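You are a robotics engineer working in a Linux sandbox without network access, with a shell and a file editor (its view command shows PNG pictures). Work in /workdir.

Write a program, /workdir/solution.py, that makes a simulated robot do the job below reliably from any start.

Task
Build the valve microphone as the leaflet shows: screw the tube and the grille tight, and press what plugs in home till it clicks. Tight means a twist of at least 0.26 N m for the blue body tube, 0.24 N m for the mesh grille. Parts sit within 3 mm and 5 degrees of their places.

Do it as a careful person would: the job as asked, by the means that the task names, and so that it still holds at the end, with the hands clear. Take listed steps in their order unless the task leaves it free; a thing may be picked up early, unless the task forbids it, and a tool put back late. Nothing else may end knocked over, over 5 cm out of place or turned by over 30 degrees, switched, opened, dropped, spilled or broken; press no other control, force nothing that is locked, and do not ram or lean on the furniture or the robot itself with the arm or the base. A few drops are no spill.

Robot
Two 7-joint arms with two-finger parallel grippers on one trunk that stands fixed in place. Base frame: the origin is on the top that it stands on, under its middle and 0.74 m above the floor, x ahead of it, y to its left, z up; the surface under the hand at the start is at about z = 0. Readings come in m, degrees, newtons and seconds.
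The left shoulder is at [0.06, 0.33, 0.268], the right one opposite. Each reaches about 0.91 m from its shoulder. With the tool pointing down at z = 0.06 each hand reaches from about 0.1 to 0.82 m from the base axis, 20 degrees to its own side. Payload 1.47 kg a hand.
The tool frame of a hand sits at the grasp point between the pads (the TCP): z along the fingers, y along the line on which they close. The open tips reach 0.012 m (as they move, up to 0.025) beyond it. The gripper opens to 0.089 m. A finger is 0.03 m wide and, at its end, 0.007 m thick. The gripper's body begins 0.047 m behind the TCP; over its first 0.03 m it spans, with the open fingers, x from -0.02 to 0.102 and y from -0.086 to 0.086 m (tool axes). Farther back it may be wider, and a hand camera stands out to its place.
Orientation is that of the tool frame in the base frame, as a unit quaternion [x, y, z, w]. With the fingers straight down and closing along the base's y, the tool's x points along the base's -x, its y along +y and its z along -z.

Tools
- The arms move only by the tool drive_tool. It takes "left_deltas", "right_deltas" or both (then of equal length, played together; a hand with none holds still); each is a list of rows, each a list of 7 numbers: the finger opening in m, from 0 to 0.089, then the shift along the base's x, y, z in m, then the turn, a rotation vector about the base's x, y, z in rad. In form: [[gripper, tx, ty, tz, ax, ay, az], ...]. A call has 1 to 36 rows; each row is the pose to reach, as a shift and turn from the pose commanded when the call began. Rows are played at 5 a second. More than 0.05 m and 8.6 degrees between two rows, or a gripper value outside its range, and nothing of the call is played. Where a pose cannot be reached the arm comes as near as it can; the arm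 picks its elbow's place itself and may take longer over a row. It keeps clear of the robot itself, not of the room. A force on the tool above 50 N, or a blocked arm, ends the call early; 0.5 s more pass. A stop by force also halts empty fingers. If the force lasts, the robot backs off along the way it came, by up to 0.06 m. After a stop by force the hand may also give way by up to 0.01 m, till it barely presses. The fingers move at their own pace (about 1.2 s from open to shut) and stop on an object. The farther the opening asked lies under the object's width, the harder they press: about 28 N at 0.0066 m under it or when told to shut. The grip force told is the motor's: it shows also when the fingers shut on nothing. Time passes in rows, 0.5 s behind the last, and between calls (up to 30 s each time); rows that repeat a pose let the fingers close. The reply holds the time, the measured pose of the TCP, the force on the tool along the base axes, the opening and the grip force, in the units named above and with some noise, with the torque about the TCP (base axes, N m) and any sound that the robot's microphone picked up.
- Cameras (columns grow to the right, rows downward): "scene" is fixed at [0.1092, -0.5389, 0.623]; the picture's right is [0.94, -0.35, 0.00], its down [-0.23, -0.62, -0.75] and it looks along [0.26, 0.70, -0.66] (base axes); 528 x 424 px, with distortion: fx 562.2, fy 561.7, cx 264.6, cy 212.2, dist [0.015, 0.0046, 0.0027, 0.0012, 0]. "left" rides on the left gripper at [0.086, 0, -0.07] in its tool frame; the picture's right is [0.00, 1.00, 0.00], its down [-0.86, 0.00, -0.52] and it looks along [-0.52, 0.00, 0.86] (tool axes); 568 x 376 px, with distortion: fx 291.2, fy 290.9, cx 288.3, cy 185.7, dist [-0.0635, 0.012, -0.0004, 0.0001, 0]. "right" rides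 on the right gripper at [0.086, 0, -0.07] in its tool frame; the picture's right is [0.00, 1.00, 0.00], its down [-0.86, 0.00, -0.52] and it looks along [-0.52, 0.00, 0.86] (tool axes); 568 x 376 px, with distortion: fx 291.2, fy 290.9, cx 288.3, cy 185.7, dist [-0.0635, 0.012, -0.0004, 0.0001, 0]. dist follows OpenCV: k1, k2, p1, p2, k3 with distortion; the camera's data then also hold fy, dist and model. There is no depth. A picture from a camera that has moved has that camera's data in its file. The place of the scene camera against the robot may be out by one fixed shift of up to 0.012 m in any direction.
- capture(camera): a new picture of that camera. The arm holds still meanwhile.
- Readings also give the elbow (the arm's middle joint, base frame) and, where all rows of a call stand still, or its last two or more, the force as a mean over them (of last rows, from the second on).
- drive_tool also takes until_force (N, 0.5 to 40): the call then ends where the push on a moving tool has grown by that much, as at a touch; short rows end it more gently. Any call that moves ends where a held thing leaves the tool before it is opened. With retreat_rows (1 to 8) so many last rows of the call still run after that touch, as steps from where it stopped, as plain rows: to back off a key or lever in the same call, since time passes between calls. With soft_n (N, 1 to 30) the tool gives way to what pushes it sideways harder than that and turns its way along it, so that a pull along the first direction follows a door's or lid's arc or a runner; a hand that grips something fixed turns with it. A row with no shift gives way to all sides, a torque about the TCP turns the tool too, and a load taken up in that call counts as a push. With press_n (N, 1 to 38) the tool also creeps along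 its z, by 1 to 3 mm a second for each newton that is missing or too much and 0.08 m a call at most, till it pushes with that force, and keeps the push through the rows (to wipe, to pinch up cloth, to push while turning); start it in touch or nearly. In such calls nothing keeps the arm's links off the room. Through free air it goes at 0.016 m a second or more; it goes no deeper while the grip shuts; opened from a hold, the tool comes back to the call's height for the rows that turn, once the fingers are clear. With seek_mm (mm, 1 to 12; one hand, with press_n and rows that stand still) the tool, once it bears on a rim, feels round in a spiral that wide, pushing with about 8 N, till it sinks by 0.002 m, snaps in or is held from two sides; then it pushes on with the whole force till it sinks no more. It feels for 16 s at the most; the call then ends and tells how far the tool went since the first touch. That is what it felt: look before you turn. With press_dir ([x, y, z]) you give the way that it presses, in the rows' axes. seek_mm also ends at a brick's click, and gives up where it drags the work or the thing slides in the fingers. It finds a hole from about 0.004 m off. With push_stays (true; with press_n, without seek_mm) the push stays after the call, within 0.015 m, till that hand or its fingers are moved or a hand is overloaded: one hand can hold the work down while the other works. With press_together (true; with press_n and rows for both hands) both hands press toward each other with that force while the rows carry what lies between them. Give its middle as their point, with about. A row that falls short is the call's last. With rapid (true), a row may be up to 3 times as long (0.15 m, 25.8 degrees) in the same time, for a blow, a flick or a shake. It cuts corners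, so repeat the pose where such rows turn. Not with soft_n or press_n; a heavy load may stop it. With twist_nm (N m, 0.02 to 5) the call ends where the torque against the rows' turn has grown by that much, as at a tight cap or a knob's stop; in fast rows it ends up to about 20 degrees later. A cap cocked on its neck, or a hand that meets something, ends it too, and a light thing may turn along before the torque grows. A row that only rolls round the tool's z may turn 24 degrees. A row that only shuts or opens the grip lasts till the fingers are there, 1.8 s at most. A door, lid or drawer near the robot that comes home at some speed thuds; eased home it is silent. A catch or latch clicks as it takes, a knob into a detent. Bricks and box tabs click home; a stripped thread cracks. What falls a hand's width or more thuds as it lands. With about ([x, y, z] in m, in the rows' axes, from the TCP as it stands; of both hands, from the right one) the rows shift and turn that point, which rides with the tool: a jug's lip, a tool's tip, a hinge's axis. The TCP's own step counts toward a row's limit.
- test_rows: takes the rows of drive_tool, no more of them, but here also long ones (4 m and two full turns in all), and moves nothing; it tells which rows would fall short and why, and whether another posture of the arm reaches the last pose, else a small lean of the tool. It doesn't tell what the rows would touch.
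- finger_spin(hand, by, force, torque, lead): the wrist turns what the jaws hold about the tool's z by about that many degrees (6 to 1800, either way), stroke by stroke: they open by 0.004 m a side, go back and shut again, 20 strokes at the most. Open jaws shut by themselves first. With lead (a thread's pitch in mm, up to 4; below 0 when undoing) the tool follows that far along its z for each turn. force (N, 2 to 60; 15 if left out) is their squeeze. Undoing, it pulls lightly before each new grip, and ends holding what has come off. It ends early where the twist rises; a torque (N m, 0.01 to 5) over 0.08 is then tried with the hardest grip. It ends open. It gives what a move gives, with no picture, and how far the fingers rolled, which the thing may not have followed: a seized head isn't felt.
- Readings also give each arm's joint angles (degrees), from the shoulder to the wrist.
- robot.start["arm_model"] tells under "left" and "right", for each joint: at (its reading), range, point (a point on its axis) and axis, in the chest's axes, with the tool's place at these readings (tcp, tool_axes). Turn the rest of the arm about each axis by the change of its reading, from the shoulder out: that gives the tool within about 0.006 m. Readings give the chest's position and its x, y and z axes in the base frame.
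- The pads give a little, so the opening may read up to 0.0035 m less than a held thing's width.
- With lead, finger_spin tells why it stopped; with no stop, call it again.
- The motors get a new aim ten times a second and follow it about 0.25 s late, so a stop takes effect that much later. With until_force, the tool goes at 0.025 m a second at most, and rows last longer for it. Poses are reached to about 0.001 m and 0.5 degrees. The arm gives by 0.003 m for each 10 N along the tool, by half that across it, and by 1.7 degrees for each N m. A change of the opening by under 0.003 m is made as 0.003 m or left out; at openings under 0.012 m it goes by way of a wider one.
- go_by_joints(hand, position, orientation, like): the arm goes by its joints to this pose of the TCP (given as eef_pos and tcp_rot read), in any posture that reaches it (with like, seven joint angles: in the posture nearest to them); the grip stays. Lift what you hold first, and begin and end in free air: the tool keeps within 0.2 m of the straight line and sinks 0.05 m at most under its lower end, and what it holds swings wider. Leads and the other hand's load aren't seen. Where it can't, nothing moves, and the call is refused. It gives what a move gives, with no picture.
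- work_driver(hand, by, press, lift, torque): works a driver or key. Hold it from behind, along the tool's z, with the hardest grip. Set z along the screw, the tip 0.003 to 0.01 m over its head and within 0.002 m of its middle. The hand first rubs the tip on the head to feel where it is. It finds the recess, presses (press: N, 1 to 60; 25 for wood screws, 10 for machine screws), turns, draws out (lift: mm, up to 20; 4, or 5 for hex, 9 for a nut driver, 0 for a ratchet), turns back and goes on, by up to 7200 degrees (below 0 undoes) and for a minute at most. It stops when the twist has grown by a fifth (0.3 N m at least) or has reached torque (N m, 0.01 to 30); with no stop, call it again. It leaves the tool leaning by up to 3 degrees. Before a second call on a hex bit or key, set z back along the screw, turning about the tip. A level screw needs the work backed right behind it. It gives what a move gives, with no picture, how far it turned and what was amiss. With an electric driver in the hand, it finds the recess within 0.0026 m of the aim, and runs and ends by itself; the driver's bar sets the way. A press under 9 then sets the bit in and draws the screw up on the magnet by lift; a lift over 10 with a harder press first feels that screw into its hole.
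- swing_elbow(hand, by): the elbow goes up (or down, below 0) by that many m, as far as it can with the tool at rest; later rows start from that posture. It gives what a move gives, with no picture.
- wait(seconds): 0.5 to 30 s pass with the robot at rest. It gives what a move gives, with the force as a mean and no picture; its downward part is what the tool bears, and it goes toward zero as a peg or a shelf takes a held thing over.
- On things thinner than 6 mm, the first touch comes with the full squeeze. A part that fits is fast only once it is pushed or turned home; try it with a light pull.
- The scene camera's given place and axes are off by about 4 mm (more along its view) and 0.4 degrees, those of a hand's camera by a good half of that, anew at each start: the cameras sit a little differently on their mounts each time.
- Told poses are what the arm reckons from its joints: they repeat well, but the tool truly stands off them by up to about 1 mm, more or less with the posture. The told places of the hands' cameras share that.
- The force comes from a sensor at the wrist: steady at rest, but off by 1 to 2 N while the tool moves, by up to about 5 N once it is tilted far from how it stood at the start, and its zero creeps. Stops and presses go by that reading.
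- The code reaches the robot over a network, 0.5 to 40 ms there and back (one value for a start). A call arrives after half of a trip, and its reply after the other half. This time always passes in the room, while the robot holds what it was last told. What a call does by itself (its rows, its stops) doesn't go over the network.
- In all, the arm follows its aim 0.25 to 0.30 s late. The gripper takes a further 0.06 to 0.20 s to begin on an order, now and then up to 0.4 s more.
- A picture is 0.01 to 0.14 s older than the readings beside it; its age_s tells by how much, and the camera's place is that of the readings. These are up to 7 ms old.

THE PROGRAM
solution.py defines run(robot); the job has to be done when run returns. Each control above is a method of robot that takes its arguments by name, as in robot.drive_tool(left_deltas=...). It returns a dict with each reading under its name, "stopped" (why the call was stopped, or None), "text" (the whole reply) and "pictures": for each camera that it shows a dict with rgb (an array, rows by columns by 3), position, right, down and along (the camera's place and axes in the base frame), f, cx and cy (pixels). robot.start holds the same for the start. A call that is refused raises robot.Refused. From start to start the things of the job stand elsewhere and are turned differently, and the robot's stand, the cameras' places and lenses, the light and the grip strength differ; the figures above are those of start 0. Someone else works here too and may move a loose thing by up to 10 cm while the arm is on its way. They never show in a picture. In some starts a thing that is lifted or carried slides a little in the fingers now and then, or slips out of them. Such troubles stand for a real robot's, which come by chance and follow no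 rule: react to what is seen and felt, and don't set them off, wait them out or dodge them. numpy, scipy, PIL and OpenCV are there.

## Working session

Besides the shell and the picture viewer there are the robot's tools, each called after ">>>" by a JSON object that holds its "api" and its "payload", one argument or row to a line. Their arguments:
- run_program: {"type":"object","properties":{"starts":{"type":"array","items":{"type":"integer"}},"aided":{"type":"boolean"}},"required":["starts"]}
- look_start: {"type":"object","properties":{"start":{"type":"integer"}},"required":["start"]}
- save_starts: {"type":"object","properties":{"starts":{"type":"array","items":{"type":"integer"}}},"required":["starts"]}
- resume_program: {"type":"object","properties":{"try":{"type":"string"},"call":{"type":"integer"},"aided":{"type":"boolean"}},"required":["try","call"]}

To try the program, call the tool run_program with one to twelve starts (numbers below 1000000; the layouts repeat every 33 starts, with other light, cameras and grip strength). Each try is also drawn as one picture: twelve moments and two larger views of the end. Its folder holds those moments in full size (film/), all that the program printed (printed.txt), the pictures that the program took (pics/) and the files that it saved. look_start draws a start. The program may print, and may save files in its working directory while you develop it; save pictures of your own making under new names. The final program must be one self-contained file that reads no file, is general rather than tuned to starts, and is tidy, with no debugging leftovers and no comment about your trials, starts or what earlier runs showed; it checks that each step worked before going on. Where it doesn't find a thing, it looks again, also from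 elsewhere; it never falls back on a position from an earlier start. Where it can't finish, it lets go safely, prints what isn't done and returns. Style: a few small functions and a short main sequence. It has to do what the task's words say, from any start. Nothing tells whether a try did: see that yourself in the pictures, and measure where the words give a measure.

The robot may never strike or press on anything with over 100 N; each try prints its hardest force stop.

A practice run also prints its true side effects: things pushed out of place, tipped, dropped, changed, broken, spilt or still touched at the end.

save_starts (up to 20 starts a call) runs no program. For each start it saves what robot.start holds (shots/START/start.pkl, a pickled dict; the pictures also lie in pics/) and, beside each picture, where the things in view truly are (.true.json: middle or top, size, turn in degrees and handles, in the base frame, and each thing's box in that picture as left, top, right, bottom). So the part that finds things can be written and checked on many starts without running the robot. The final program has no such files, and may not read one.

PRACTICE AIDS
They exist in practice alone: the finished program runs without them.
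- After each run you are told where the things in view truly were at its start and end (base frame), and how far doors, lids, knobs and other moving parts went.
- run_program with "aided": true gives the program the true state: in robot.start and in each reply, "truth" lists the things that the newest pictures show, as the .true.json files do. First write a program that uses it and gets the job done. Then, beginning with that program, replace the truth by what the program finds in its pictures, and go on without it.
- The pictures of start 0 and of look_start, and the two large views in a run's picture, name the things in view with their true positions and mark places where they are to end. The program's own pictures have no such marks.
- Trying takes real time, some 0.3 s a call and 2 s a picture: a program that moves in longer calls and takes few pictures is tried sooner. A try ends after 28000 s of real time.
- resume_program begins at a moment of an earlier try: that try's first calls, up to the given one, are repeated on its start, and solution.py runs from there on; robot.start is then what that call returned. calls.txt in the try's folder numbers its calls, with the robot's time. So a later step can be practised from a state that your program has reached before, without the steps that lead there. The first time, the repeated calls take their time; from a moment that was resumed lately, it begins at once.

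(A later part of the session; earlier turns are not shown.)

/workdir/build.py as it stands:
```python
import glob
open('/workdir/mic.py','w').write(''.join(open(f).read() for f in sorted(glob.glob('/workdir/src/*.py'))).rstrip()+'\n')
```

```bash
cd /workdir; cat src/80_fitting.py src/90_main.py; cat e5.py; cat tail.py
```

```text
# ---------------------------------------------------------------- fitting parts

# Where each part's lower end comes to sit on the base, and the height at which it meets what takes it, in mm.
SEATS = {
    "transformer": (-11.3, -7.6, 77.5, 84), "capacitor": (-9.85, 9.1, 77.5, 84), "valve": (12.65, 0, 77.5, 84),
    "circuit board": (0, 0, 77.6, 84), "rubber ring": (0, 0, 62, 77.6), "tube": (0, 0, 68, 77.6),
    "brass ring": (0, 0, 148, 164), "capsule": (0, 0, 166, 173.6), "grille": (0, 0, 154, 164),
    "post": (56.6, 0, 12, 35.3), "pop screen": (56.6, 0, 117, 137),
}
FALLS = {"rubber ring": 0.072}  # it is let go over the valve, which the fingers inside it can't pass


def seat_of(name):
    return shift(*np.array(SEATS[name][:3]) * MM)


def choose_seat(bench, hand):
    """The held part's place on the base, rolled so that the hand has most room there, or None if it has too little."""
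    name = hand.load
    seats = np.array([seat_of(name) @ turn("z", roll) for roll in (ROUND if is_round(name) else (0, 180))])
    poses = tool_at(bench, hand, seats, FALLS.get(name, 0))
    cost = bench.effort(hand, poses, hand.loosened(0.0035), (0, 0.01, 0.03, 0.06), way=UP, spare=0.004)
    note("seat", name, np.sort(cost)[:3])
    return seats[cost.argmin()] if cost.min() < NEVER else None


def tool_at(bench, hand, seat, height):
    """The tool's pose that holds the part so high over its seat."""
    return shift(z=height) @ bench.places["base"] @ seat @ inv(hand.held)


def height_over(bench, hand, seat):
    return (hand.pose @ hand.held - bench.places["base"] @ seat)[2, 3]


def depth_of(name):
    """How far a part goes down after it meets what takes it."""
    return (SEATS[name][3] - SEATS[name][2]) * MM


def relate(bench, hand, own):
    """Corrects how the part sits in the hand and where the base stands for that hand, from its own view and the other hand's."""
    watch = hand.other.look()
    feel_load(hand, [own, watch])
    built, load = bench.built(), placed(SHAPES[hand.load], hand.held)
    base, _ = refit(built, bench.places["base"], [own, watch], (2, 2, 1, 0, 0, 1.5), hand.shapes()[:8] + hand.carried())
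    pivot, head = shift(*middle_of(load)), shift(z=0.08)

    def part(x):
        return hand.pose @ nudge(pivot, x[:6]) @ inv(pivot)

    def stand(x):
        return base @ nudge(head, x[6:12]) @ inv(head)

    targets = []
    for view in (own, watch):
        def camera(x, view=view):
            return inv(nudge(view.pose, x[12:] * (view is watch)))
        screen = view.fingers + hand.shapes()[:8] * (view is watch)
        targets += [(view, load, lambda x, camera=camera: camera(x) @ part(x), screen + placed(built, base)),
                    (view, built, lambda x, camera=camera: camera(x) @ stand(x), screen + hand.carried())]
    x, found = align(targets, spans(IN_HAND, (1.5, 1.5, 1, 0.2, 0.2, 1.5), BETWEEN_ARMS), (6, 3, 2, 2))
    note("relate", hand.load, found, x[:3] / MM, np.degrees(x[3:6]), (stand(x) - bench.places["base"])[:3, 3] / MM, np.degrees(x[9:12]), x[12:15] / MM, part(x) @ hand.held)
    if found[::2].max() < 0.25 or found[1::2].max() < 0.25:
        raise Trouble(f"the {hand.load} or the base doesn't show where it should")
    hand.held, bench.places["base"] = inv(hand.pose) @ part(x) @ hand.held, stand(x)


def present(bench, hand, seat):
    """Holds the part true just over its place, with the other hand watching from the side."""
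    name, built = hand.load, bench.built()
    low = FALLS.get(name, depth_of(name)) + 0.006
    tops = [(s.pose[2, 3] + norm(s.half * s.pose[2, :3], 1)) for s in built if norm(s.pose[:2, 3] - seat[:2, 3]) < 0.03]
    high = max(max(tops) - seat[2, 3] + 0.012, low + 0.006)
    bench.park(hand.other)
    bench.travel(hand, tool_at(bench, hand, seat, low), high - low, UP)
    own = hand.look()
    there = refit(built, bench.places["base"], [own], (2, 2, 1, 0, 0, 1.5), hand.shapes()[:8] + hand.carried())[1]
    note("base there", name, there)
    if there < 0.2:
        raise Trouble("the base is not where it was")
    sights = (bench.places["base"] @ seat)[:3, 3] + np.c_[[min(low - 0.004, 0.02), low + 0.003, low + 0.01, high]] * UP
    bench.vantage(hand.other, sights, lambda ways: 3 * np.abs(ways @ hand.pose[:3, 0]) - ways[:, 2],
                  placed(hand.body(), shift(z=low - high - 0.01)))
    relate(bench, hand, own)
    hand.move(tool_at(bench, hand, seat, high), 0.005)
    hand.glide(tool_at(bench, hand, seat, low), 4)
    relate(bench, hand, hand.look())
    hand.move_exactly(tool_at(bench, hand, seat, low - 0.003))


def enter(bench, hand, seat):
    """Lowers the part into or over what takes it, feeling round for the way in if it comes to stand on the rim."""
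    name = hand.load
    hand.tare()
    hand.move(tool_at(bench, hand, seat, -0.002), 0.001, rest=0, until_force=3)
    note("entered", name, height_over(bench, hand, seat) / MM, hand.pose @ hand.held)
    if not hand.clicked and height_over(bench, hand, seat) > depth_of(name) - 0.0025:
        hand.play(np.zeros((10, 6)), press_n=6, seek_mm=4, press_dir=[0, 0, -1])
        note("sought", name, height_over(bench, hand, seat) / MM, hand.pose @ hand.held)
    hand.call("wait", seconds=0.5)
    hand.ease(2)
    if height_over(bench, hand, seat) > depth_of(name) - 0.001:
        raise Trouble(f"the {name} did not go in")


def press_home(bench, hand, seat):
    """Pushes a plug in, harder and harder, till it clicks."""
    for _ in range(25):
        if not hand.clicked and hand.push() < 32 and height_over(bench, hand, seat) > -0.005:
            hand.bear(hand.push() + 5)
    note("pressed", hand.load, hand.push(), height_over(bench, hand, seat) / MM, hand.pose @ hand.held)
    hand.ease()
    if not hand.clicked:
        raise Trouble(f"the {hand.load} did not click home")
    hand.release(0.0035)


def lay_down(bench, hand, seat):
    """Sets a part down on its shoulder or its thread."""
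    for _ in range(15):
        if hand.push() < 5 and height_over(bench, hand, seat) > -0.002:
            hand.bear(hand.push() + 4)
    note("laid", hand.load, hand.push(), height_over(bench, hand, seat) / MM, hand.pose @ hand.held)
    hand.ease()
    if height_over(bench, hand, seat) > 0.004 + 0.003 * (hand.load in THREADED):
        raise Trouble(f"the {hand.load} did not go down")
    hand.release(0.004)


def let_fall(bench, hand, seat):
    """Lets the rubber ring slide off the fingers and down over the head."""
    hand.move_exactly(tool_at(bench, hand, seat, FALLS[hand.load]))
    hand.release(0.0035)
    hand.look()
    hand.other.look()
    note("fell", "rubber ring", bench.places["base"] @ seat)


def tighten(bench, name):
    """Takes a part that stands on its thread along its axis, and screws it tight."""
    grasps = [g for g in top_grasps(name) if g.cost == 0]
    poses, opening = bench.poses()[name] @ np.array([g.pose for g in grasps]), grasps[0].width + 0.014

    def cost(hand):
        wrist = hand.arm.solve(poses)[0][:, 6] ** 2
        return bench.effort(hand, poses, opening, (0, 0.06), [name]) + 0.5 * wrist + norm((hand.pose - poses[0])[:3, 3])

    hand = min(bench.hands, key=lambda hand: cost(hand).min())
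    grip = bench.fitted[name] @ grasps[cost(hand).argmin()].pose
    bench.park(hand.other)
    hand.set_grip(opening)
    bench.travel(hand, bench.places["base"] @ grip, 0.06)
    old = bench.places["base"]
    bench.places["base"], found = refit(bench.built(), bench.places["base"], [hand.look()], (1.5, 1.5, 0.3, 0, 0, 1.5))
    note("to screw", name, found, (bench.places["base"] - old)[:3, 3] / MM, bench.poses()[name])
    if found < 0.25:
        raise Trouble(f"the {name} is not where it was")
    hand.glide(bench.places["base"] @ grip)
    hand.move_exactly(bench.places["base"] @ grip)
    for _ in range(3):
        reply = hand.call("finger_spin", hand=hand.side, by=1100, force=25, torque=0.34, lead=1.3)
        hand.grip = hand.opening
        if reply["stopped"]:
            break
    bench.rise(hand)
    hand.look()
    note("spun", name, bench.poses()[name]); note("base", bench.places["base"])
    if "rose to the torque" not in reply["text"]:
        raise Trouble(f"the {name} did not get tight")


# ---------------------------------------------------------------- the job

ATTEMPTS = 3


def draw_back(bench, keep):
    """Takes both hands clear after something went amiss. A part stays in the hand only if it is to be kept."""
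    for hand in sorted(bench.hands, key=lambda hand: bool(hand.load)):
        if not hand.load and hand.other.load and norm((hand.pose - hand.other.pose)[:3, 3]) < 0.1:
            hand.release(0.006)
            hand.move(hand.pose @ shift(z=-0.06), 0.005, until_force=8)
        elif not hand.load and hand.pose[2, 3] < 0.06:
            hand.release(0.004)
        bench.rise(hand)
    for hand in bench.hands:
        if hand.load and not keep or not hand.load and hand.grip == SHUT and hand.opening > 0.001:
            put_down(bench, hand)


def fit_part(bench, name):
    hand, seat = fetch(bench, name)
    checkpoint("held")
    present(bench, hand, seat)
    checkpoint("presented")
    if name in FALLS:
        let_fall(bench, hand, seat)
    else:
        enter(bench, hand, seat)
        (lay_down if name in THREADED or "ring" in name else press_home)(bench, hand, seat)
    bench.fitted[name] = seat
    bench.rise(hand)
    hand.other.look()
    note("DONE", name, bench.poses()[name])


def persist(bench, step, name):
    """Takes a step with a part; after each mishap it draws back, surveys the table anew and tries again."""
    for attempt in range(ATTEMPTS):
        try:
            if attempt:
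                draw_back(bench, keep=attempt % 2 == 1)
            if attempt or not bench.places:
                take_stock(bench)
            return step(bench, name)
        except Trouble as trouble:
            print(f"{name}: {trouble}")
            note("TROUBLE", trouble)
    raise Trouble(f"gave up on the {name}")


def run(robot):
    bench = Bench(robot)
    try:
        for name in SEATS:
            persist(bench, fit_part, name)
            if name in THREADED:
                persist(bench, tighten, name)
    except Trouble as trouble:
        print(f"{trouble}; not fitted:", ", ".join(name for name in SEATS if name not in bench.fitted))
        draw_back(bench, keep=False)
    for hand in bench.hands:
        bench.park(hand)


def run(robot):
    bench = begin(robot, RESUME)
    for name in SKIP:
        SEATS.pop(name)
    try:
        for name in SEATS:
            if name not in bench.fitted:
                checkpoint(name)
                persist(bench, fit_part, name)
                if name in THREADED:
                    checkpoint('tighten')
                    persist(bench, tighten, name)
        for hand in bench.hands:
            bench.park(hand)
        print('finished', SPY.count, 'calls', round(time.process_time()), 's cpu')
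    except Exception:
        print(traceback.format_exc()[-700:])


RESUME = None
SKIP = []


# ================================================================ development only
import pickle, time, os, traceback, json
np.set_printoptions(precision=2, suppress=True, linewidth=200)
TN = {'transformer': 'copper transformer', 'capacitor': 'red capacitor', 'valve': 'glass valve', 'circuit board': 'circuit board', 'rubber ring': 'rubber ring', 'tube': 'blue body tube', 'brass ring': 'brass ring', 'capsule': 'gold capsule', 'grille': 'mesh grille', 'post': 'metal post', 'pop screen': 'pop screen', 'base': 'microphone base', 'beige board': 'beige parts board', 'purple board': 'purple parts board'}


class Spy:
    def __init__(self, robot, count=0):
        self.robot, self.start, self.Refused, self.count, self.truth, self.time, self.pics = robot, robot.start, robot.Refused, count, {}, 0, 0
        self.log = open('log.txt', 'w')

    def say(self, text):
        self.log.write(text + '\n'); self.log.flush()

    def __getattr__(self, control):
        def call(**a):
            brief = {k: (f'{len(v)}x' + str(np.array(v[-1]) * [1e3, 1e3, 1e3, 1e3, 57.3, 57.3, 57.3]) if 'deltas' in k else np.array(v) if isinstance(v, list) else v) for k, v in a.items() if k not in ('orientation', 'like', 'position')}
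            try:
                r = getattr(self.robot, control)(**a)
            except self.robot.Refused as e:
                self.say(f'  #{self.count} REFUSED {control} {a.get("hand")} {np.round(a.get("like", 0))}: {e}'); raise
            self.count += 1
            for t in r.get('truth', []):
                old, held = self.truth.get(t['name']), [TN[h.load] for h in BENCH.hands if h.load] + [TN.get(BENCH.next_part())] * any(h.load for h in BENCH.hands)
                if old and t['name'] not in held and norm(np.subtract(old['centre'], t['centre'])) > 0.005:
                    self.say(f'MOVED {t["name"]} {np.array(old["centre"]) * 1000} -> {np.array(t["centre"]) * 1000} by #{self.count}')
                self.truth[t['name']] = t
            if control == 'capture':
                self.say(f'  #{self.count} capture {a["camera"]}'); return r
            if control == 'test_rows':
                return r
            side = a.get('hand') or ('left' if 'left_deltas' in a else 'right')
            self.time = r['time']
            extra = [l for l in r['text'].split('\n') if not l.startswith(('left_', 'right_', 'chest', 'time', 'stops so far', 'head pan', 'hardest press')) and 'joints allow' not in l]
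            self.say(f'  #{self.count} t={r["time"]:.1f} {control} ' + ' '.join(f'{k}={v}' for k, v in brief.items()) + f' -> p={np.array(r[side + "_eef_pos"]) * 1000} F={np.array(r.get(side + "_mean force", r[side + "_force"]))} M={np.array(r[side + "_torque"])} w={r[side + "_opening"] * 1000:.1f} g={r[side + "_finger_force"]} '
                     + (f'q={np.array(r[side + "_joint angles"]).round(0)} dq={np.abs(np.array(r[side + "_joint angles"]) - a["like"]).max():.0f} ' if control == 'go_by_joints' else '') + ' | '.join(extra))
            return r
        return call


def centre_of(name, T):
    p = surface(name)[0]
    return apply(T, ((p.min(0) + p.max(0)) / 2)[None])[0]


def note(*words):
    out, name = [], next((w for w in words if isinstance(w, str) and w in SHAPES), None)
    for w in words:
        if isinstance(w, np.ndarray) and w.shape == (4, 4) and name:
            out.append(f'c={(centre_of(name, w) * 1000).round(1)} tilt={np.degrees(np.arccos(np.clip(w[2, 2], -1, 1))):.1f}')
        else:
            out.append(f'{w:.2f}' if isinstance(w, (float, np.floating)) else str(w))
    t = SPY.truth.get(TN.get(name))
    if t and any(isinstance(w, np.ndarray) and w.shape == (4, 4) for w in words):
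        out.append(f'TRUE {np.array(t["centre"]) * 1000} tilt={t["tilt"]} yaw={t["yaw"]}')
    SPY.say(' '.join(out))


_look = Hand.look


def look(self):
    view = _look(self)
    pickle.dump(dict(rgb=np.uint8(view.rgb.clip(0, 255)), pose=view.pose, side=self.side, tool=self.pose, opening=self.opening, load=self.load, held=self.held, other=[tuple(s) for s in self.other.shapes()],
                     places=BENCH.poses(), truth=dict(SPY.truth), mount=self.mount, cast=self.cast, focal=view.focal, centre=view.centre, dist=view.dist), open(f'view{SPY.count:04d}.pkl', 'wb'))
    return view


Hand.look = look


def checkpoint(label):
    state = dict(places=BENCH.places, fitted=BENCH.fitted, depth=BENCH.clutter.depth, count=SPY.count, start={k: v for k, v in FIRST.items() if k != 'truth'},
                 hands=[{k: v for k, v in h.__dict__.items() if k not in ('robot', 'other', 'arm')} for h in BENCH.hands])
    pickle.dump(state, open(f'state{SPY.count}.pkl', 'wb'))
    SPY.say(f'== CHECKPOINT {SPY.count} {label} cpu={time.process_time():.0f}')


def begin(robot, resume=None):
    global SPY, BENCH, FIRST
    SPY = Spy(robot)
    if resume:
        state = pickle.load(open(resume, 'rb'))
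        SPY.count, now, SPY.start = state['count'], robot.start, state['start']
    FIRST = SPY.start
    BENCH = Bench(SPY)
    if resume:
        BENCH.places, BENCH.fitted, BENCH.clutter.depth = state['places'], state['fitted'], state['depth']
        for h, d in zip(BENCH.hands, state['hands']):
            h.__dict__.update(d)
    return BENCH
```

```bash
cd /workdir; cat src/30_vision.py
```

```text
# ---------------------------------------------------------------- seeing

SWELL = 0.3  # pixels by which all of a thing's edges may seem to lie farther out or in


def colours(rgb):
    """Redness, yellowness and lightness of each pixel, all as logarithms."""
    return np.log(rgb + np.float32(8)) @ np.float32([[1, 0, 1 / 3], [-1, 1, 1 / 3], [0, -1, 1 / 3]])


def colour_cast(picture):
    """The camera's cast in this light, as a factor for each channel, judged by the table's wood."""
    seen = colours(picture["rgb"]).reshape(-1, 3)
    wood = seen[(np.abs(seen - WOOD) < [0.14, 0.18, 0.7]).all(1)]
    red, yellow, _ = np.median(np.r_[wood, [WOOD] * 500], axis=0) - WOOD
    return np.exp([red, 0, -yellow])


class View:
    """A hand camera's picture, with the place that it was taken from."""

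    def __init__(self, picture, pose, fingers, cast):
        self.pose, self.fingers = pose, fingers
        self.focal = np.array([picture["f"], picture["fy"]])
        self.centre = np.array([picture["cx"], picture["cy"]])
        self.dist = picture["dist"]
        self.rgb = cv2.GaussianBlur(picture["rgb"].astype(np.float32), (0, 0), 0.6) / np.float32(cast)
        self.size = np.array(self.rgb.shape[1::-1])
        self.colours = colours(self.rgb)
        self.grounds = {paint: self._density(paint) for paint in ("wood", "beige", "purple")}
        self.strange = 0.01 + 0.1 * self._density("steel")
        self.blind = self.covered(fingers)
        self.maps = {}

    def pixels(self, points):
        """Pixels of points given in the camera's axes."""
        depth = np.maximum(points[..., 2], 0.001)
        x, y = np.clip(points[..., 0] / depth, -1.5, 1.5), np.clip(points[..., 1] / depth, -1.5, 1.5)
        r2 = x * x + y * y
        k1, k2, p1, p2, _ = self.dist
        scale = 1 + r2 * (k1 + k2 * r2) + 2 * (p2 * x + p1 * y)
        (fx, fy), (cx, cy) = self.focal.tolist(), self.centre.tolist()
        return np.stack([cx + fx * (x * scale + p2 * r2), cy + fy * (y * scale + p1 * r2)], axis=-1)

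    def project(self, points):
        return self.pixels(apply(inv(self.pose).astype(points.dtype), points))

    def ground(self, pixels, z):
        """The points at height z that these pixels show."""
        xy = (np.asarray(pixels, float) - self.centre) / self.focal
        xy = cv2.undistortPoints(xy.reshape(-1, 1, 2), np.eye(3), np.array(self.dist))[:, 0]
        rays = np.c_[xy, np.ones(len(xy))] @ self.pose[:3, :3].T
        return self.pose[:3, 3] + rays * (z - self.pose[2, 3]) / np.minimum(rays[:, 2:], -0.05)

    def shows(self, pixels, margin=2):
        return ((pixels > margin) & (pixels < self.size - 1 - margin)).all(-1)

    def covered(self, shapes):
        """The pixels that these shapes cover, and the picture's border."""
        mask = np.ones(self.size[::-1], np.uint8)
        mask[1:-1, 1:-1] = 0
        for shape in shapes:
            points = apply(inv(self.pose), skin(shape, shape.half.max() / 5))
            if (points[:, 2] > 0.02).sum() > 2:
                hull = cv2.convexHull(np.int32(np.rint(self.pixels(points[points[:, 2] > 0.02]))))
                cv2.polylines(cv2.fillConvexPoly(mask, hull, 1), [hull], True, 1, 4)
        return mask > 0

    def without(self, shapes):
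        """The same view, blind where these shapes stand."""
        view = copy(self)
        view.blind = self.blind | self.covered(shapes)
        return view

    def _density(self, paint):
        total = 0
        for share, *tone in np.float32(PAINTS[paint]) / 100:
            mean, sd = np.reshape(tone, (2, 3))
            total = total + share / sd.prod() / 16 * np.exp(-0.5 * np.square((self.colours - mean) / sd) @ np.ones(3, np.float32))
        return total

    def likeness(self, paint):
        """For each pixel, from 0 to 1, how much more it looks like this paint than like the table or a board."""
        if paint not in self.maps:
            density = self._density(paint)
            self.maps[paint] = density / (density + self.strange + sum(d for p, d in self.grounds.items() if p != paint))
        return self.maps[paint]


def sample(image, pixels):
    flat = pixels.reshape(-1, pixels.shape[-2], 2).astype(np.float32)
    values = cv2.remap(image, flat, None, cv2.INTER_LINEAR, borderMode=cv2.BORDER_REPLICATE)
    return values.reshape(pixels.shape[:-1] + image.shape[2:])


class Sight:
    """The edges that some shapes should show in one view, and the picture's contrast across them."""

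    def __init__(self, view, shapes, to_camera, screen, reach):
        eye = inv(to_camera)[:3, 3]
        spacings = [4 * norm(s.pose[:3, 3] - eye) / view.focal[0] * max(1, s.half.max() / 0.03) for s in shapes]
        lines = [outline(s, eye, spacing) for s, spacing in zip(shapes, spacings)]
        owner = np.repeat(np.arange(len(shapes)), [line.shape[1] for line in lines])
        points, way, inward = np.concatenate(lines, axis=1)
        at, ahead, inside = (view.pixels(apply(to_camera, points + 1e-4 * d)) for d in (0, way, inward))
        keep = view.shows(at, 3)
        opaque = [s for s in shapes + placed(screen, inv(to_camera) @ inv(view.pose)) if s.paint != "glass"]
        keep[keep] = ~Solid(opaque).hides(points[keep], eye)
        along = unit(ahead - at)[keep]
        normal = along @ [[0, 1], [-1, 0]]
        self.view, self.points, self.at, self.owner = view, points[keep], at[keep], owner[keep]
        self.normal = normal * np.where((normal * (inside - at)[keep]).sum(1) > 0, -1, 1)[:, None]
        self.offsets = np.arange(-reach, reach + 0.1, 0.5)
        self.contrast = np.zeros((0, len(self.offsets)))
        if keep.any():
            self.contrast = self._contrast([s.paint for s in shapes], along)

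    def _contrast(self, paints, along):
        offsets = np.arange(self.offsets[0] - 4, self.offsets[-1] + 4.1, 0.5)
        line = self.at[:, None] + offsets[:, None] * self.normal[:, None]
        strip = line + np.array([-1.2, 0, 1.2])[:, None, None, None] * along[:, None]
        rgb = sample(self.view.rgb, strip).mean(0)[:, 6:-6]
        change, level = rgb[:, 4:] - rgb[:, :-4], (rgb[:, 4:] + rgb[:, :-4]) / 2 + 10
        shading = unit(level) * (change * unit(level)).sum(2, keepdims=True)
        contrast = norm(2.5 * (change - shading) + shading, axis=2) / (cv2.blur(norm(level, axis=2), (9, 1)) + 30)
        for k in np.unique(self.owner):
            like = cv2.blur(sample(self.view.likeness(paints[k]), strip[:, self.owner == k]).mean(0), (5, 1))
            within, beyond = 0.3 + 0.7 * like[:, 4:-12], 1 - 0.7 * like[:, 14:-2]
            contrast[self.owner == k] *= within * beyond / beyond.max(1, keepdims=True)
        return contrast

    def slide(self, to_camera):
        """How many pixels each edge point has moved outward if the shapes stand at this pose."""
        return ((self.view.pixels(apply(to_camera, self.points)) - self.at) * self.normal).sum(1)


def align(targets, doubt, reaches=(8, 3, 2), ties=None):
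    """Fits unknowns of the given standard deviations so that edges lie where the pictures show them.

    Each target is (view, shapes, a function from the unknowns to the shapes' pose in the camera, other shapes
    in the way); ties(unknowns) should come near zero too. Returns the unknowns and each target's share of edges found."""
    doubt = np.asarray(doubt, float)
    x, identity = np.zeros(len(doubt)), np.eye(len(doubt))
    for reach in reaches:
        sights = [Sight(view, shapes, pose(x * doubt), screen, reach + 1) for view, shapes, pose, screen in targets]
        contrast = np.concatenate([s.contrast for s in sights])
        if len(contrast) < 6:
            return x * doubt, np.zeros(len(targets))
        owner = np.repeat(np.eye(len(targets)), [len(s.at) for s in sights], axis=0)
        J = np.concatenate([np.array([s.slide(t[2]((x + 0.01 * e) * doubt)) for e in identity]).T / 0.01
                            for s, t in zip(sights, targets)])
        step = np.r_[best_overlap(J, contrast, x, reach) if reach > 3 else 0 * x, np.zeros(len(targets))]
        J = np.c_[J, SWELL * owner]
        slack, K = np.zeros(1), np.zeros((1, len(step)))
        if ties and reach <= 3:
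            slack = ties(x * doubt)
            K = np.array([(ties((x + 0.05 * e) * doubt) - slack) / 0.05 for e in identity] + [0 * slack] * len(targets)).T
        for blur in (1.5, 1.0, 0.7, 0.7):
            offset, strength = nearest_edges(contrast, sights[0].offsets, J @ step, blur)
            weight, hold = strength / (1 + ((offset - J @ step) / blur) ** 2) ** 2, 1 / (1 + ((slack + K @ step) / 4) ** 2)
            step = np.linalg.solve(J.T * weight @ J + K.T * hold @ K + np.eye(len(step)),
                                   J.T @ (weight * offset) - K.T @ (hold * slack) - np.r_[x, np.zeros(len(targets))])
        x = x + step[:len(x)]
    return x * doubt, (strength * np.exp(-(offset - J @ step) ** 2 / 1.5)) @ owner / (owner.sum(0) + 6 / len(targets))


def best_overlap(J, contrast, x, reach):
    """A random search for the step that lays the most edge points on contrast."""
    random = np.random.default_rng(0)
    rows = random.permutation(len(J))[:400]
    table = cv2.GaussianBlur(contrast[rows] / (contrast[rows] + 0.15), (7, 1), 1.5)
    table[:, [0, -1]] = np.median(table, axis=1, keepdims=True)
    J, middle = J[rows], table.shape[1] // 2
    gains, ways = np.linalg.eigh(J.T @ J / len(J))
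    scale = ways * np.minimum(1.2, 0.4 * reach / np.sqrt(np.abs(gains) + 1e-9))
    steps = np.zeros((1, len(x)))
    for width, keep in ((1, 40), (0.4, 20), (0.2, 8), (0.1, 1)):
        parents = steps[random.integers(len(steps), size=1000)]
        steps = np.r_[steps, parents + width * random.normal(size=parents.shape) @ scale.T]
        columns = np.clip(np.rint(2 * steps @ J.T).astype(int) + middle, 0, 2 * middle)
        merit = table[np.arange(len(J)), columns].mean(1) - 0.002 * ((x + steps) ** 2).sum(1)
        steps = steps[np.argsort(-merit)[:keep]]
    return steps[0]


def nearest_edges(contrast, offsets, expected, blur):
    """For each edge point the offset of the best peak of contrast near the expected one, and its strength."""
    left, middle, right = contrast[:, :-2], contrast[:, 1:-1], contrast[:, 2:]
    peaks = offsets[1:-1] + 0.25 * np.clip((left - right) / np.minimum(left - 2 * middle + right, -1e-9), -1, 1)
    strength = np.where((middle >= left) & (middle > right), middle ** 2 / (middle ** 2 + 0.1 ** 2), 0)
    best = (strength * np.exp(-0.5 * ((peaks - expected[:, None]) / (1.5 * blur)) ** 2)).argmax(1)
    rows = np.arange(len(best))
    return peaks[rows, best], strength[rows, best]


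def fit(shapes, T, views, doubt, others=(), reaches=(8, 3, 2), ties=None):
    """The pose near T at which the shapes match the views, and the share of their edges found.

    The doubt holds three shifts in mm and three turns in degrees along the shapes' own axes."""
    pivot = shift(*middle_of(shapes))

    def moved(x):
        return T @ nudge(pivot, x) @ inv(pivot)

    targets = [(v, shapes, lambda x, back=inv(v.pose): back @ moved(x), v.fingers + list(others)) for v in views]
    x, found = align(targets, spans(doubt), reaches, ties and (lambda x: ties(moved(x))))
    return moved(x), found @ found / (found.sum() + 1e-9)


def refit(shapes, T, views, doubt, others=()):
    """Like fit, for a thing that may also have moved by several times the doubt."""
    near = fit(shapes, T, views, doubt, others)
    far = fit(shapes, T, views, np.multiply(doubt, np.where(np.array(doubt) > 1, 4, 1)), others, (26, 12, 6, 3, 2))
    return far if far[1] > near[1] + 0.06 else near


def spans(*doubts):
    return np.concatenate([np.r_[np.array(d[:3]) * MM, np.radians(d[3:])] for d in doubts]) + 1e-7


def middle_of(shapes):
    return np.average([s.pose[:3, 3] for s in shapes], axis=0, weights=[s.half.prod() for s in shapes])
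```

```bash
cd /workdir; cat src/40_finding.py; cat t24.py t25.py lg.sh mk.sh edit.py; ls runs | tail -12
```

```text
# ---------------------------------------------------------------- finding things

RANDOM = np.random.default_rng(0)
TABLE = np.array([[0.10, -0.66], [0.56, 0.72]])
FLAT = ("beige board", "purple board", "base")


@cache
def surface(name, glass=True):
    """Points on a thing's outside, and for each the number of the shape that it lies on."""
    shapes = [s for s in SHAPES[name] if glass or s.paint != "glass"]
    patches = [skin(s, max(0.0015, s.half.max() / 12)) for s in shapes]
    points, owner = np.concatenate(patches), np.repeat(np.arange(len(shapes)), [len(p) for p in patches])
    outside = Solid(shapes).distance(points) > -0.00005
    return points[outside], owner[outside]


@cache
def resting(name, way):
    """The pose of a thing that stands (way 0), lies (1) or stands on its head (2) with its middle over the origin."""
    T = turn("y", 90 * way)
    points = apply(T, surface(name)[0])
    return shift(*-(points.min(0) + points.max(0))[:2] / 2, -points[:, 2].min()) @ T


@cache
def probes(name, way):
    """Pairs of a point that shows on a resting thing and a point in the air beside it, and the shapes that they belong to."""
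    T, (points, owner) = resting(name, way), surface(name, glass=False)
    points, shapes = apply(T, points), placed(SHAPES[name][:owner.max() + 1], T)
    seen = ~Solid(shapes).hides(points, RANDOM.normal([0, 0, 0.4], 0.12, points.shape))
    area = np.array([max(0.0015, s.half.max() / 12) ** 2 for s in shapes]) * np.bincount(owner, seen)
    weight = seen * np.sqrt(area)[owner] / np.bincount(owner, seen).clip(1)[owner]
    on = RANDOM.choice(len(points), 90, p=weight / weight.sum())
    on[:8] = RANDOM.choice(np.flatnonzero(seen & (owner == area.argmax())), 8)
    painted = np.flatnonzero(np.array([s.paint != "wood" for s in shapes])[owner])
    around = RANDOM.uniform(points.min(0) - 0.01, points.max(0) + 0.01, (20000, 3))
    gap, nearest = KDTree(points[painted, :2]).query(around[:, :2])
    around[:, 2] = np.minimum(points[painted[nearest], 2], points[seen, 2].mean())
    beside = np.flatnonzero((np.abs(gap - 0.0065) < 0.003) & (Solid(shapes).distance(around) > 0.001))[:90]
    return apply(inv(T), np.stack([points[on], around[beside]], axis=1)), np.c_[owner[on], owner[painted[nearest[beside]]]]


def colour_match(name, way, poses, views, count=None):
    """For each pose, from -1 to 1: how much more the thing's paints show on it than beside it."""
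    points, owner = (x[:count] for x in probes(name, way))
    points = apply(poses.astype(np.float32), np.float32(points).reshape(-1, 3))
    total, seen, least = np.zeros((3,) + points.shape[:2], np.float32)
    for view in views:
        column, row = np.moveaxis(np.clip(view.project(points) + 0.5, 0, view.size - 1).astype(int), -1, 0)
        like = np.array([view.likeness(s.paint) for s in SHAPES[name]])[owner.ravel(), row, column]
        shown = ~view.blind[row, column]
        total, seen, least = total + like * shown, seen + shown, np.maximum(least, (1 - like) * shown)
    on, beside = (total - 0.5 * seen) / np.maximum(seen, 1), least - 0.5 * (seen > 0)
    return on[:, ::2].mean(1) + beside[:, 1::2].mean(1) * (count is None or count > 2)


def guesses(name, way, views, area):
    """The few poses in this area at which a resting thing best suits the colours, found by a narrowing random search."""
    loose = name not in FLAT
    size = np.ptp(surface(name)[0], axis=0).max()
    spread = np.array([0.002 + size / 20, 0.002 + size / 20, 0.003 * loose, 0.3, 0.12 * loose, 0.12 * loose])

    def poses(x):
        T = np.tile(EYE, (len(x), 1, 1))
        T[:, :3, :3], T[:, :3, 3] = Rotation.from_euler("ZYX", x[:, 3:]).as_matrix(), x[:, :3]
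        return T @ resting(name, way)

    def best(x, keep, count=None):
        merit = colour_match(name, way, poses(x), views, count) - ((x[:, 2] - 0.005 * loose) / 0.045) ** 2 - 0.3 * (x[:, 4:] ** 2).sum(1)
        merit += 0.04 * np.cos(x[:, 3]) * name.endswith("board") * (not loose)
        return x[np.argsort(-merit)[:keep]]

    def thinned(x, apart, keep):
        close = norm(x[:, None, :2] - x[:, :2], axis=2) < apart
        return x[np.tril(close, -1).sum(1) < keep]

    count = int(np.ptp(area, axis=0).prod() * (3e5 if loose else 3e4)) + 2000
    x = RANDOM.uniform(np.r_[area[0], 0, 0, 0, 0], np.r_[area[1], 0.009 * loose, 2 * np.pi, 0, 0], (count, 6))
    x = best(best(best(x, count // 6, 2), count // 60 + 200, 10), 300)
    for width in (1.2, 1, 1, 0.7, 0.5, 0.4, 0.25):
        x = thinned(x, 0.03, 8)[:40]
        young = np.repeat(x, 16, axis=0)
        young += width * spread * RANDOM.normal(size=young.shape)
        young[::4, 3] += RANDOM.integers(1, 4, len(young) // 4) * np.pi / 2 * (width > 0.4)
        x = best(np.r_[x, young], 300)
    return poses(thinned(x, 0.03, 1)[:3])


def ways(name):
    return (0,) if name in FLAT or "ring" in name else (0, 1, 2) if name in ("tube", "grille") else (0, 1)


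def way_of(T):
    return int(np.round(np.arccos(np.clip(T[2, 2], -1, 1)) / (np.pi / 2)))


def shapes_of(poses, but=()):
    return [s for name, T in poses.items() if name not in but for s in placed(SHAPES[name], T)]


def holder(name, known):
    """The pose of a part that stands in its holder, if it has one on a known board."""
    board, x, y = HOLDERS.get(name, (None, 0, 0))
    return known[board] @ shift(x * MM, y * MM, 0.009) if board in known else None


def settle(name, T, views, known):
    """Fits a thing that rests near T, among the known ones, to the views. Gives its pose and a merit from 0 to 1."""
    views = [v for v in views if v.shows(v.project(apply(T, middle_of(SHAPES[name])[None])), -20)[0]]
    others, stand = shapes_of(known, [name]), holder(name, known)
    if not views:
        return T, 0.0
    if name in FLAT:
        T, found = fit(SHAPES[name], T, views, (4, 4, 0.3, 0, 0, 6), tall(others))
    elif stand is not None and way_of(T) == 0 and norm((T - stand)[:3, 3]) < 0.007:
        board = placed(SHAPES[HOLDERS[name][0]], inv(stand) @ known[HOLDERS[name][0]])
        stand, _ = fit(SHAPES[name] + board, stand, views, (1.5, 1.5, 0.5, 0, 0, 0.5), tall(others), (5, 3))
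        T, found = fit(SHAPES[name], stand, views, (0.5, 0.5, 0.3, 0.7, 0.7, 3), tall(others), (3, 2))
        return T, 2 * colour_match(name, 0, T[None], views)[0] * np.sqrt(found)
    else:
        T, found = fit(SHAPES[name], T, views, (3, 3, 3, 6, 6, 6), tall(others), ties=support(name, T, others))
    return T, np.sqrt(max(colour_match(name, way_of(T), T[None], views)[0], 0) * found) - 0.15 * (stand is not None and way_of(T) == 0)


def support(name, T, others):
    """A function of a thing's pose that is zero where the thing touches something on every side of its middle."""
    points = surface(name)[0]
    offsets = (points - middle_of(SHAPES[name])) @ T[:3, :3].T
    level = frame([0, 0, 0], UP, T[:3, 2] + 0.1 * T[:3, 0])[:3, :2]
    sides = np.r_[level.T, -level.T] @ offsets.T > -0.002
    solid = Solid(list(others) + [bar("wood", 4000, 4000, -50, 0)])

    def gaps(pose):
        return np.where(sides, solid.distance(apply(pose, points)), 1).min(1) / 0.0006

    return gaps


def tall(shapes):
    return [s for s in shapes if s.pose[2, 3] + s.half.max() * (s.half[2] > 0.006) > 0.025]


def search(name, views, known, area=TABLE, hints=()):
    """The pose and merit of a thing that rests in this area, in its holder, where it was or at one of the hints."""
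    views = [view.without(tall(shapes_of(known, [name]))) for view in views]
    options = [(colour_match(name, way, T[None], views)[0], T) for way in ways(name) for T in guesses(name, way, views, area)]
    options.sort(key=lambda option: -option[0])
    poses = [T for match, T in options[:4] if match > options[0][0] - 0.25] + [holder(name, known), known.get(name), *hints]
    return max((settle(name, T, views, known) for T in poses if T is not None), key=lambda result: result[1])


def turn_base(T, views, built):
    """The pose and merit of the base, which stands near T and bears these shapes, from all the ways that it may be turned."""
    views = [v for v in views if v.shows(v.project(T[None, :3, 3] + 0.05 * UP), 20)[0]]
    if not views:
        return T, 0.0
    plain = [s for s in built if s.round and norm(s.pose[:2, 3]) < 0.005]
    marks = [s for s in built if not s.round or norm(s.pose[:2, 3]) >= 0.005]
    T, _ = fit(plain, T, views, (4, 4, 0.3, 0, 0, 0))

    def merit(pose):
        contrast = np.concatenate([Sight(v, marks, inv(v.pose) @ pose, v.fingers + placed(plain, T), 2).contrast.max(1) for v in views])
        return (contrast ** 2 / (contrast ** 2 + 0.04)).sum() / (len(contrast) + 5)

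    return fit(built, max((T @ turn("z", yaw) for yaw in range(0, 360, 4)), key=merit), views, (2, 2, 0.3, 0, 0, 3), reaches=(4, 2))
from devlib import *
import sys
def load_state(run,n=None):
    fs=sorted(glob.glob(f'runs/{run}*/state*.pkl'),key=lambda f:int(re.search(r'state(\d+)',f).group(1)))
    f=[f for f in fs if n is None or int(re.search(r'state(\d+)',f).group(1))<=n][-1]
    st=pickle.load(open(f,'rb'))
    class R: start=st['start']
    b=Bench(R); b.places,b.fitted,b.clutter.depth=st['places'],st['fitted'],st['depth']
    for h,d in zip(b.hands,st['hands']): h.__dict__.update(d)
    return b
if __name__=='__main__':
    b=load_state('018_start5',130); h=b.hands[1]
    q=np.radians([3,23,-4,166,-102,-69,-87])
    B=h.arm.balls(q[None])[0]; tool,P,A=h.arm.chain(q[None])
    print((P[0]*1000).round(0)); print(A[0])
    for p in B:
        d={n:Solid(placed(SHAPES[n],T)).distance(p[None])[0] for n,T in b.poses().items()}
        n=min(d,key=d.get); print((p*1000).round(0),n,round(d[n]*1000))
from t24 import *
import mic
def why(b,h,pose,opening,but,backs=(0,0.015,0.04,0.08),way=None):
    j,c=h.arm.solve(pose[None]); pts,m=cloud(round(opening/MM)); out=[f'strain {c[0]:.1f}']
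    things={n:Solid(placed(SHAPES[n],T)).distance for n,T in b.poses().items() if n not in but}
    things.update(table=lambda p:p[...,2],clutter=b.clutter.distance,mast=Solid(MAST).distance)
    P=np.concatenate([apply(backed(pose,k,way),pts) for k in backs])+[0,0,0.0025]; M=np.tile(m,len(backs)); B=h.arm.balls(j)[0]
    for n,f in things.items():
        d=f(P); k=crowding(d[None],M)[0]; a=crowding(f(B)[None]-0.048,0.035)[0]
        if k>0.3: out.append(f'{n} {k:.1f} at {(pts[(d/M).argmin()%len(pts)]*1000).round()}')
        if a>0.3: out.append(f'{n}/arm {a:.1f}')
    return '; '.join(out)
def best_grasps(b,name,n=6):
    mic.RISKY=1e9
    T=b.places[name]; gs=top_grasps(name); P=T@np.array([g.pose for g in gs]); O=np.array([g.width+2*g.gap for g in gs]); ok=np.flatnonzero(P[:,2,2]<-0.4)
    for h in b.hands:
        c=b.effort(h,P[ok],O[ok],(0,0.015,0.04,0.08),[name]); seen=set()
        for k in ok[np.argsort(c)]:
            if gs[k].kind not in seen and len(seen)<n: seen.add(gs[k].kind); print(h.side,gs[k].kind,round(gs[k].cost,1),why(b,h,P[k],O[k],[name]))
if __name__=='__main__':
    b=load_state('021')
    for n in ('transformer','capacitor','valve'): del b.places[n]
    print(b.places['circuit board']); best_grasps(b,'circuit board',4)
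    v=rview('021',sorted(int(f[-8:-4]) for f in glob.glob('runs/021*/view*.pkl'))[4])
    im=v.raw[...,::-1].copy()
    cells=np.moveaxis(np.mgrid[:80,:180,:1],0,-1)[:,:,0]*0.01+[0,-0.9,0]
    for p in v.project(cells[b.clutter.depth>0]): cv2.circle(im,(int(p[0]),int(p[1])),1,(0,0,255),-1)
    cv2.imwrite('v/a.png',cv2.resize(im,None,fx=1.5,fy=1.5))
#!/bin/bash
# lg.sh RUN [width] [from-regex] [max lines] [skip-regex]
python /workdir/lg.py "$@"
#!/bin/bash
# usage: mk.sh experiment.py  -> solution.py = mic.py + tail.py + experiment
cd /workdir && python build.py && cat mic.py tail.py $1 > solution.py && python -c "import solution"
import glob
def sub(file, old, new, count=1):
    p=glob.glob(f'/workdir/src/{file}*.py')[0] if file[0].isdigit() else f'/workdir/{file}'
    s=open(p).read()
    assert s.count(old)>=1, f'not found in {p}: {old[:60]}'
    assert count!=1 or s.count(old)==1, f'ambiguous in {p}: {old[:60]}'
    open(p,'w').write(s.replace(old,new))
def between(file, start, end, new):
    p=glob.glob(f'/workdir/src/{file}*.py')[0] if file[0].isdigit() else f'/workdir/{file}'
    s=open(p).read(); assert s.count(start)==1, f'{start} x{s.count(start)}'; i=s.index(start); j=s.index(end,i+1) if end else len(s)
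    open(p,'w').write(s[:i]+new+s[j:])
016_start7
017_start5
018_start17
018_start3
018_start5
018_start6
019_start3
020_start3
021_start3
022_start3
023_start3
024_start17
```

```bash
cd /workdir; ./mk.sh e5.py && echo ok
```

```text
ok
```

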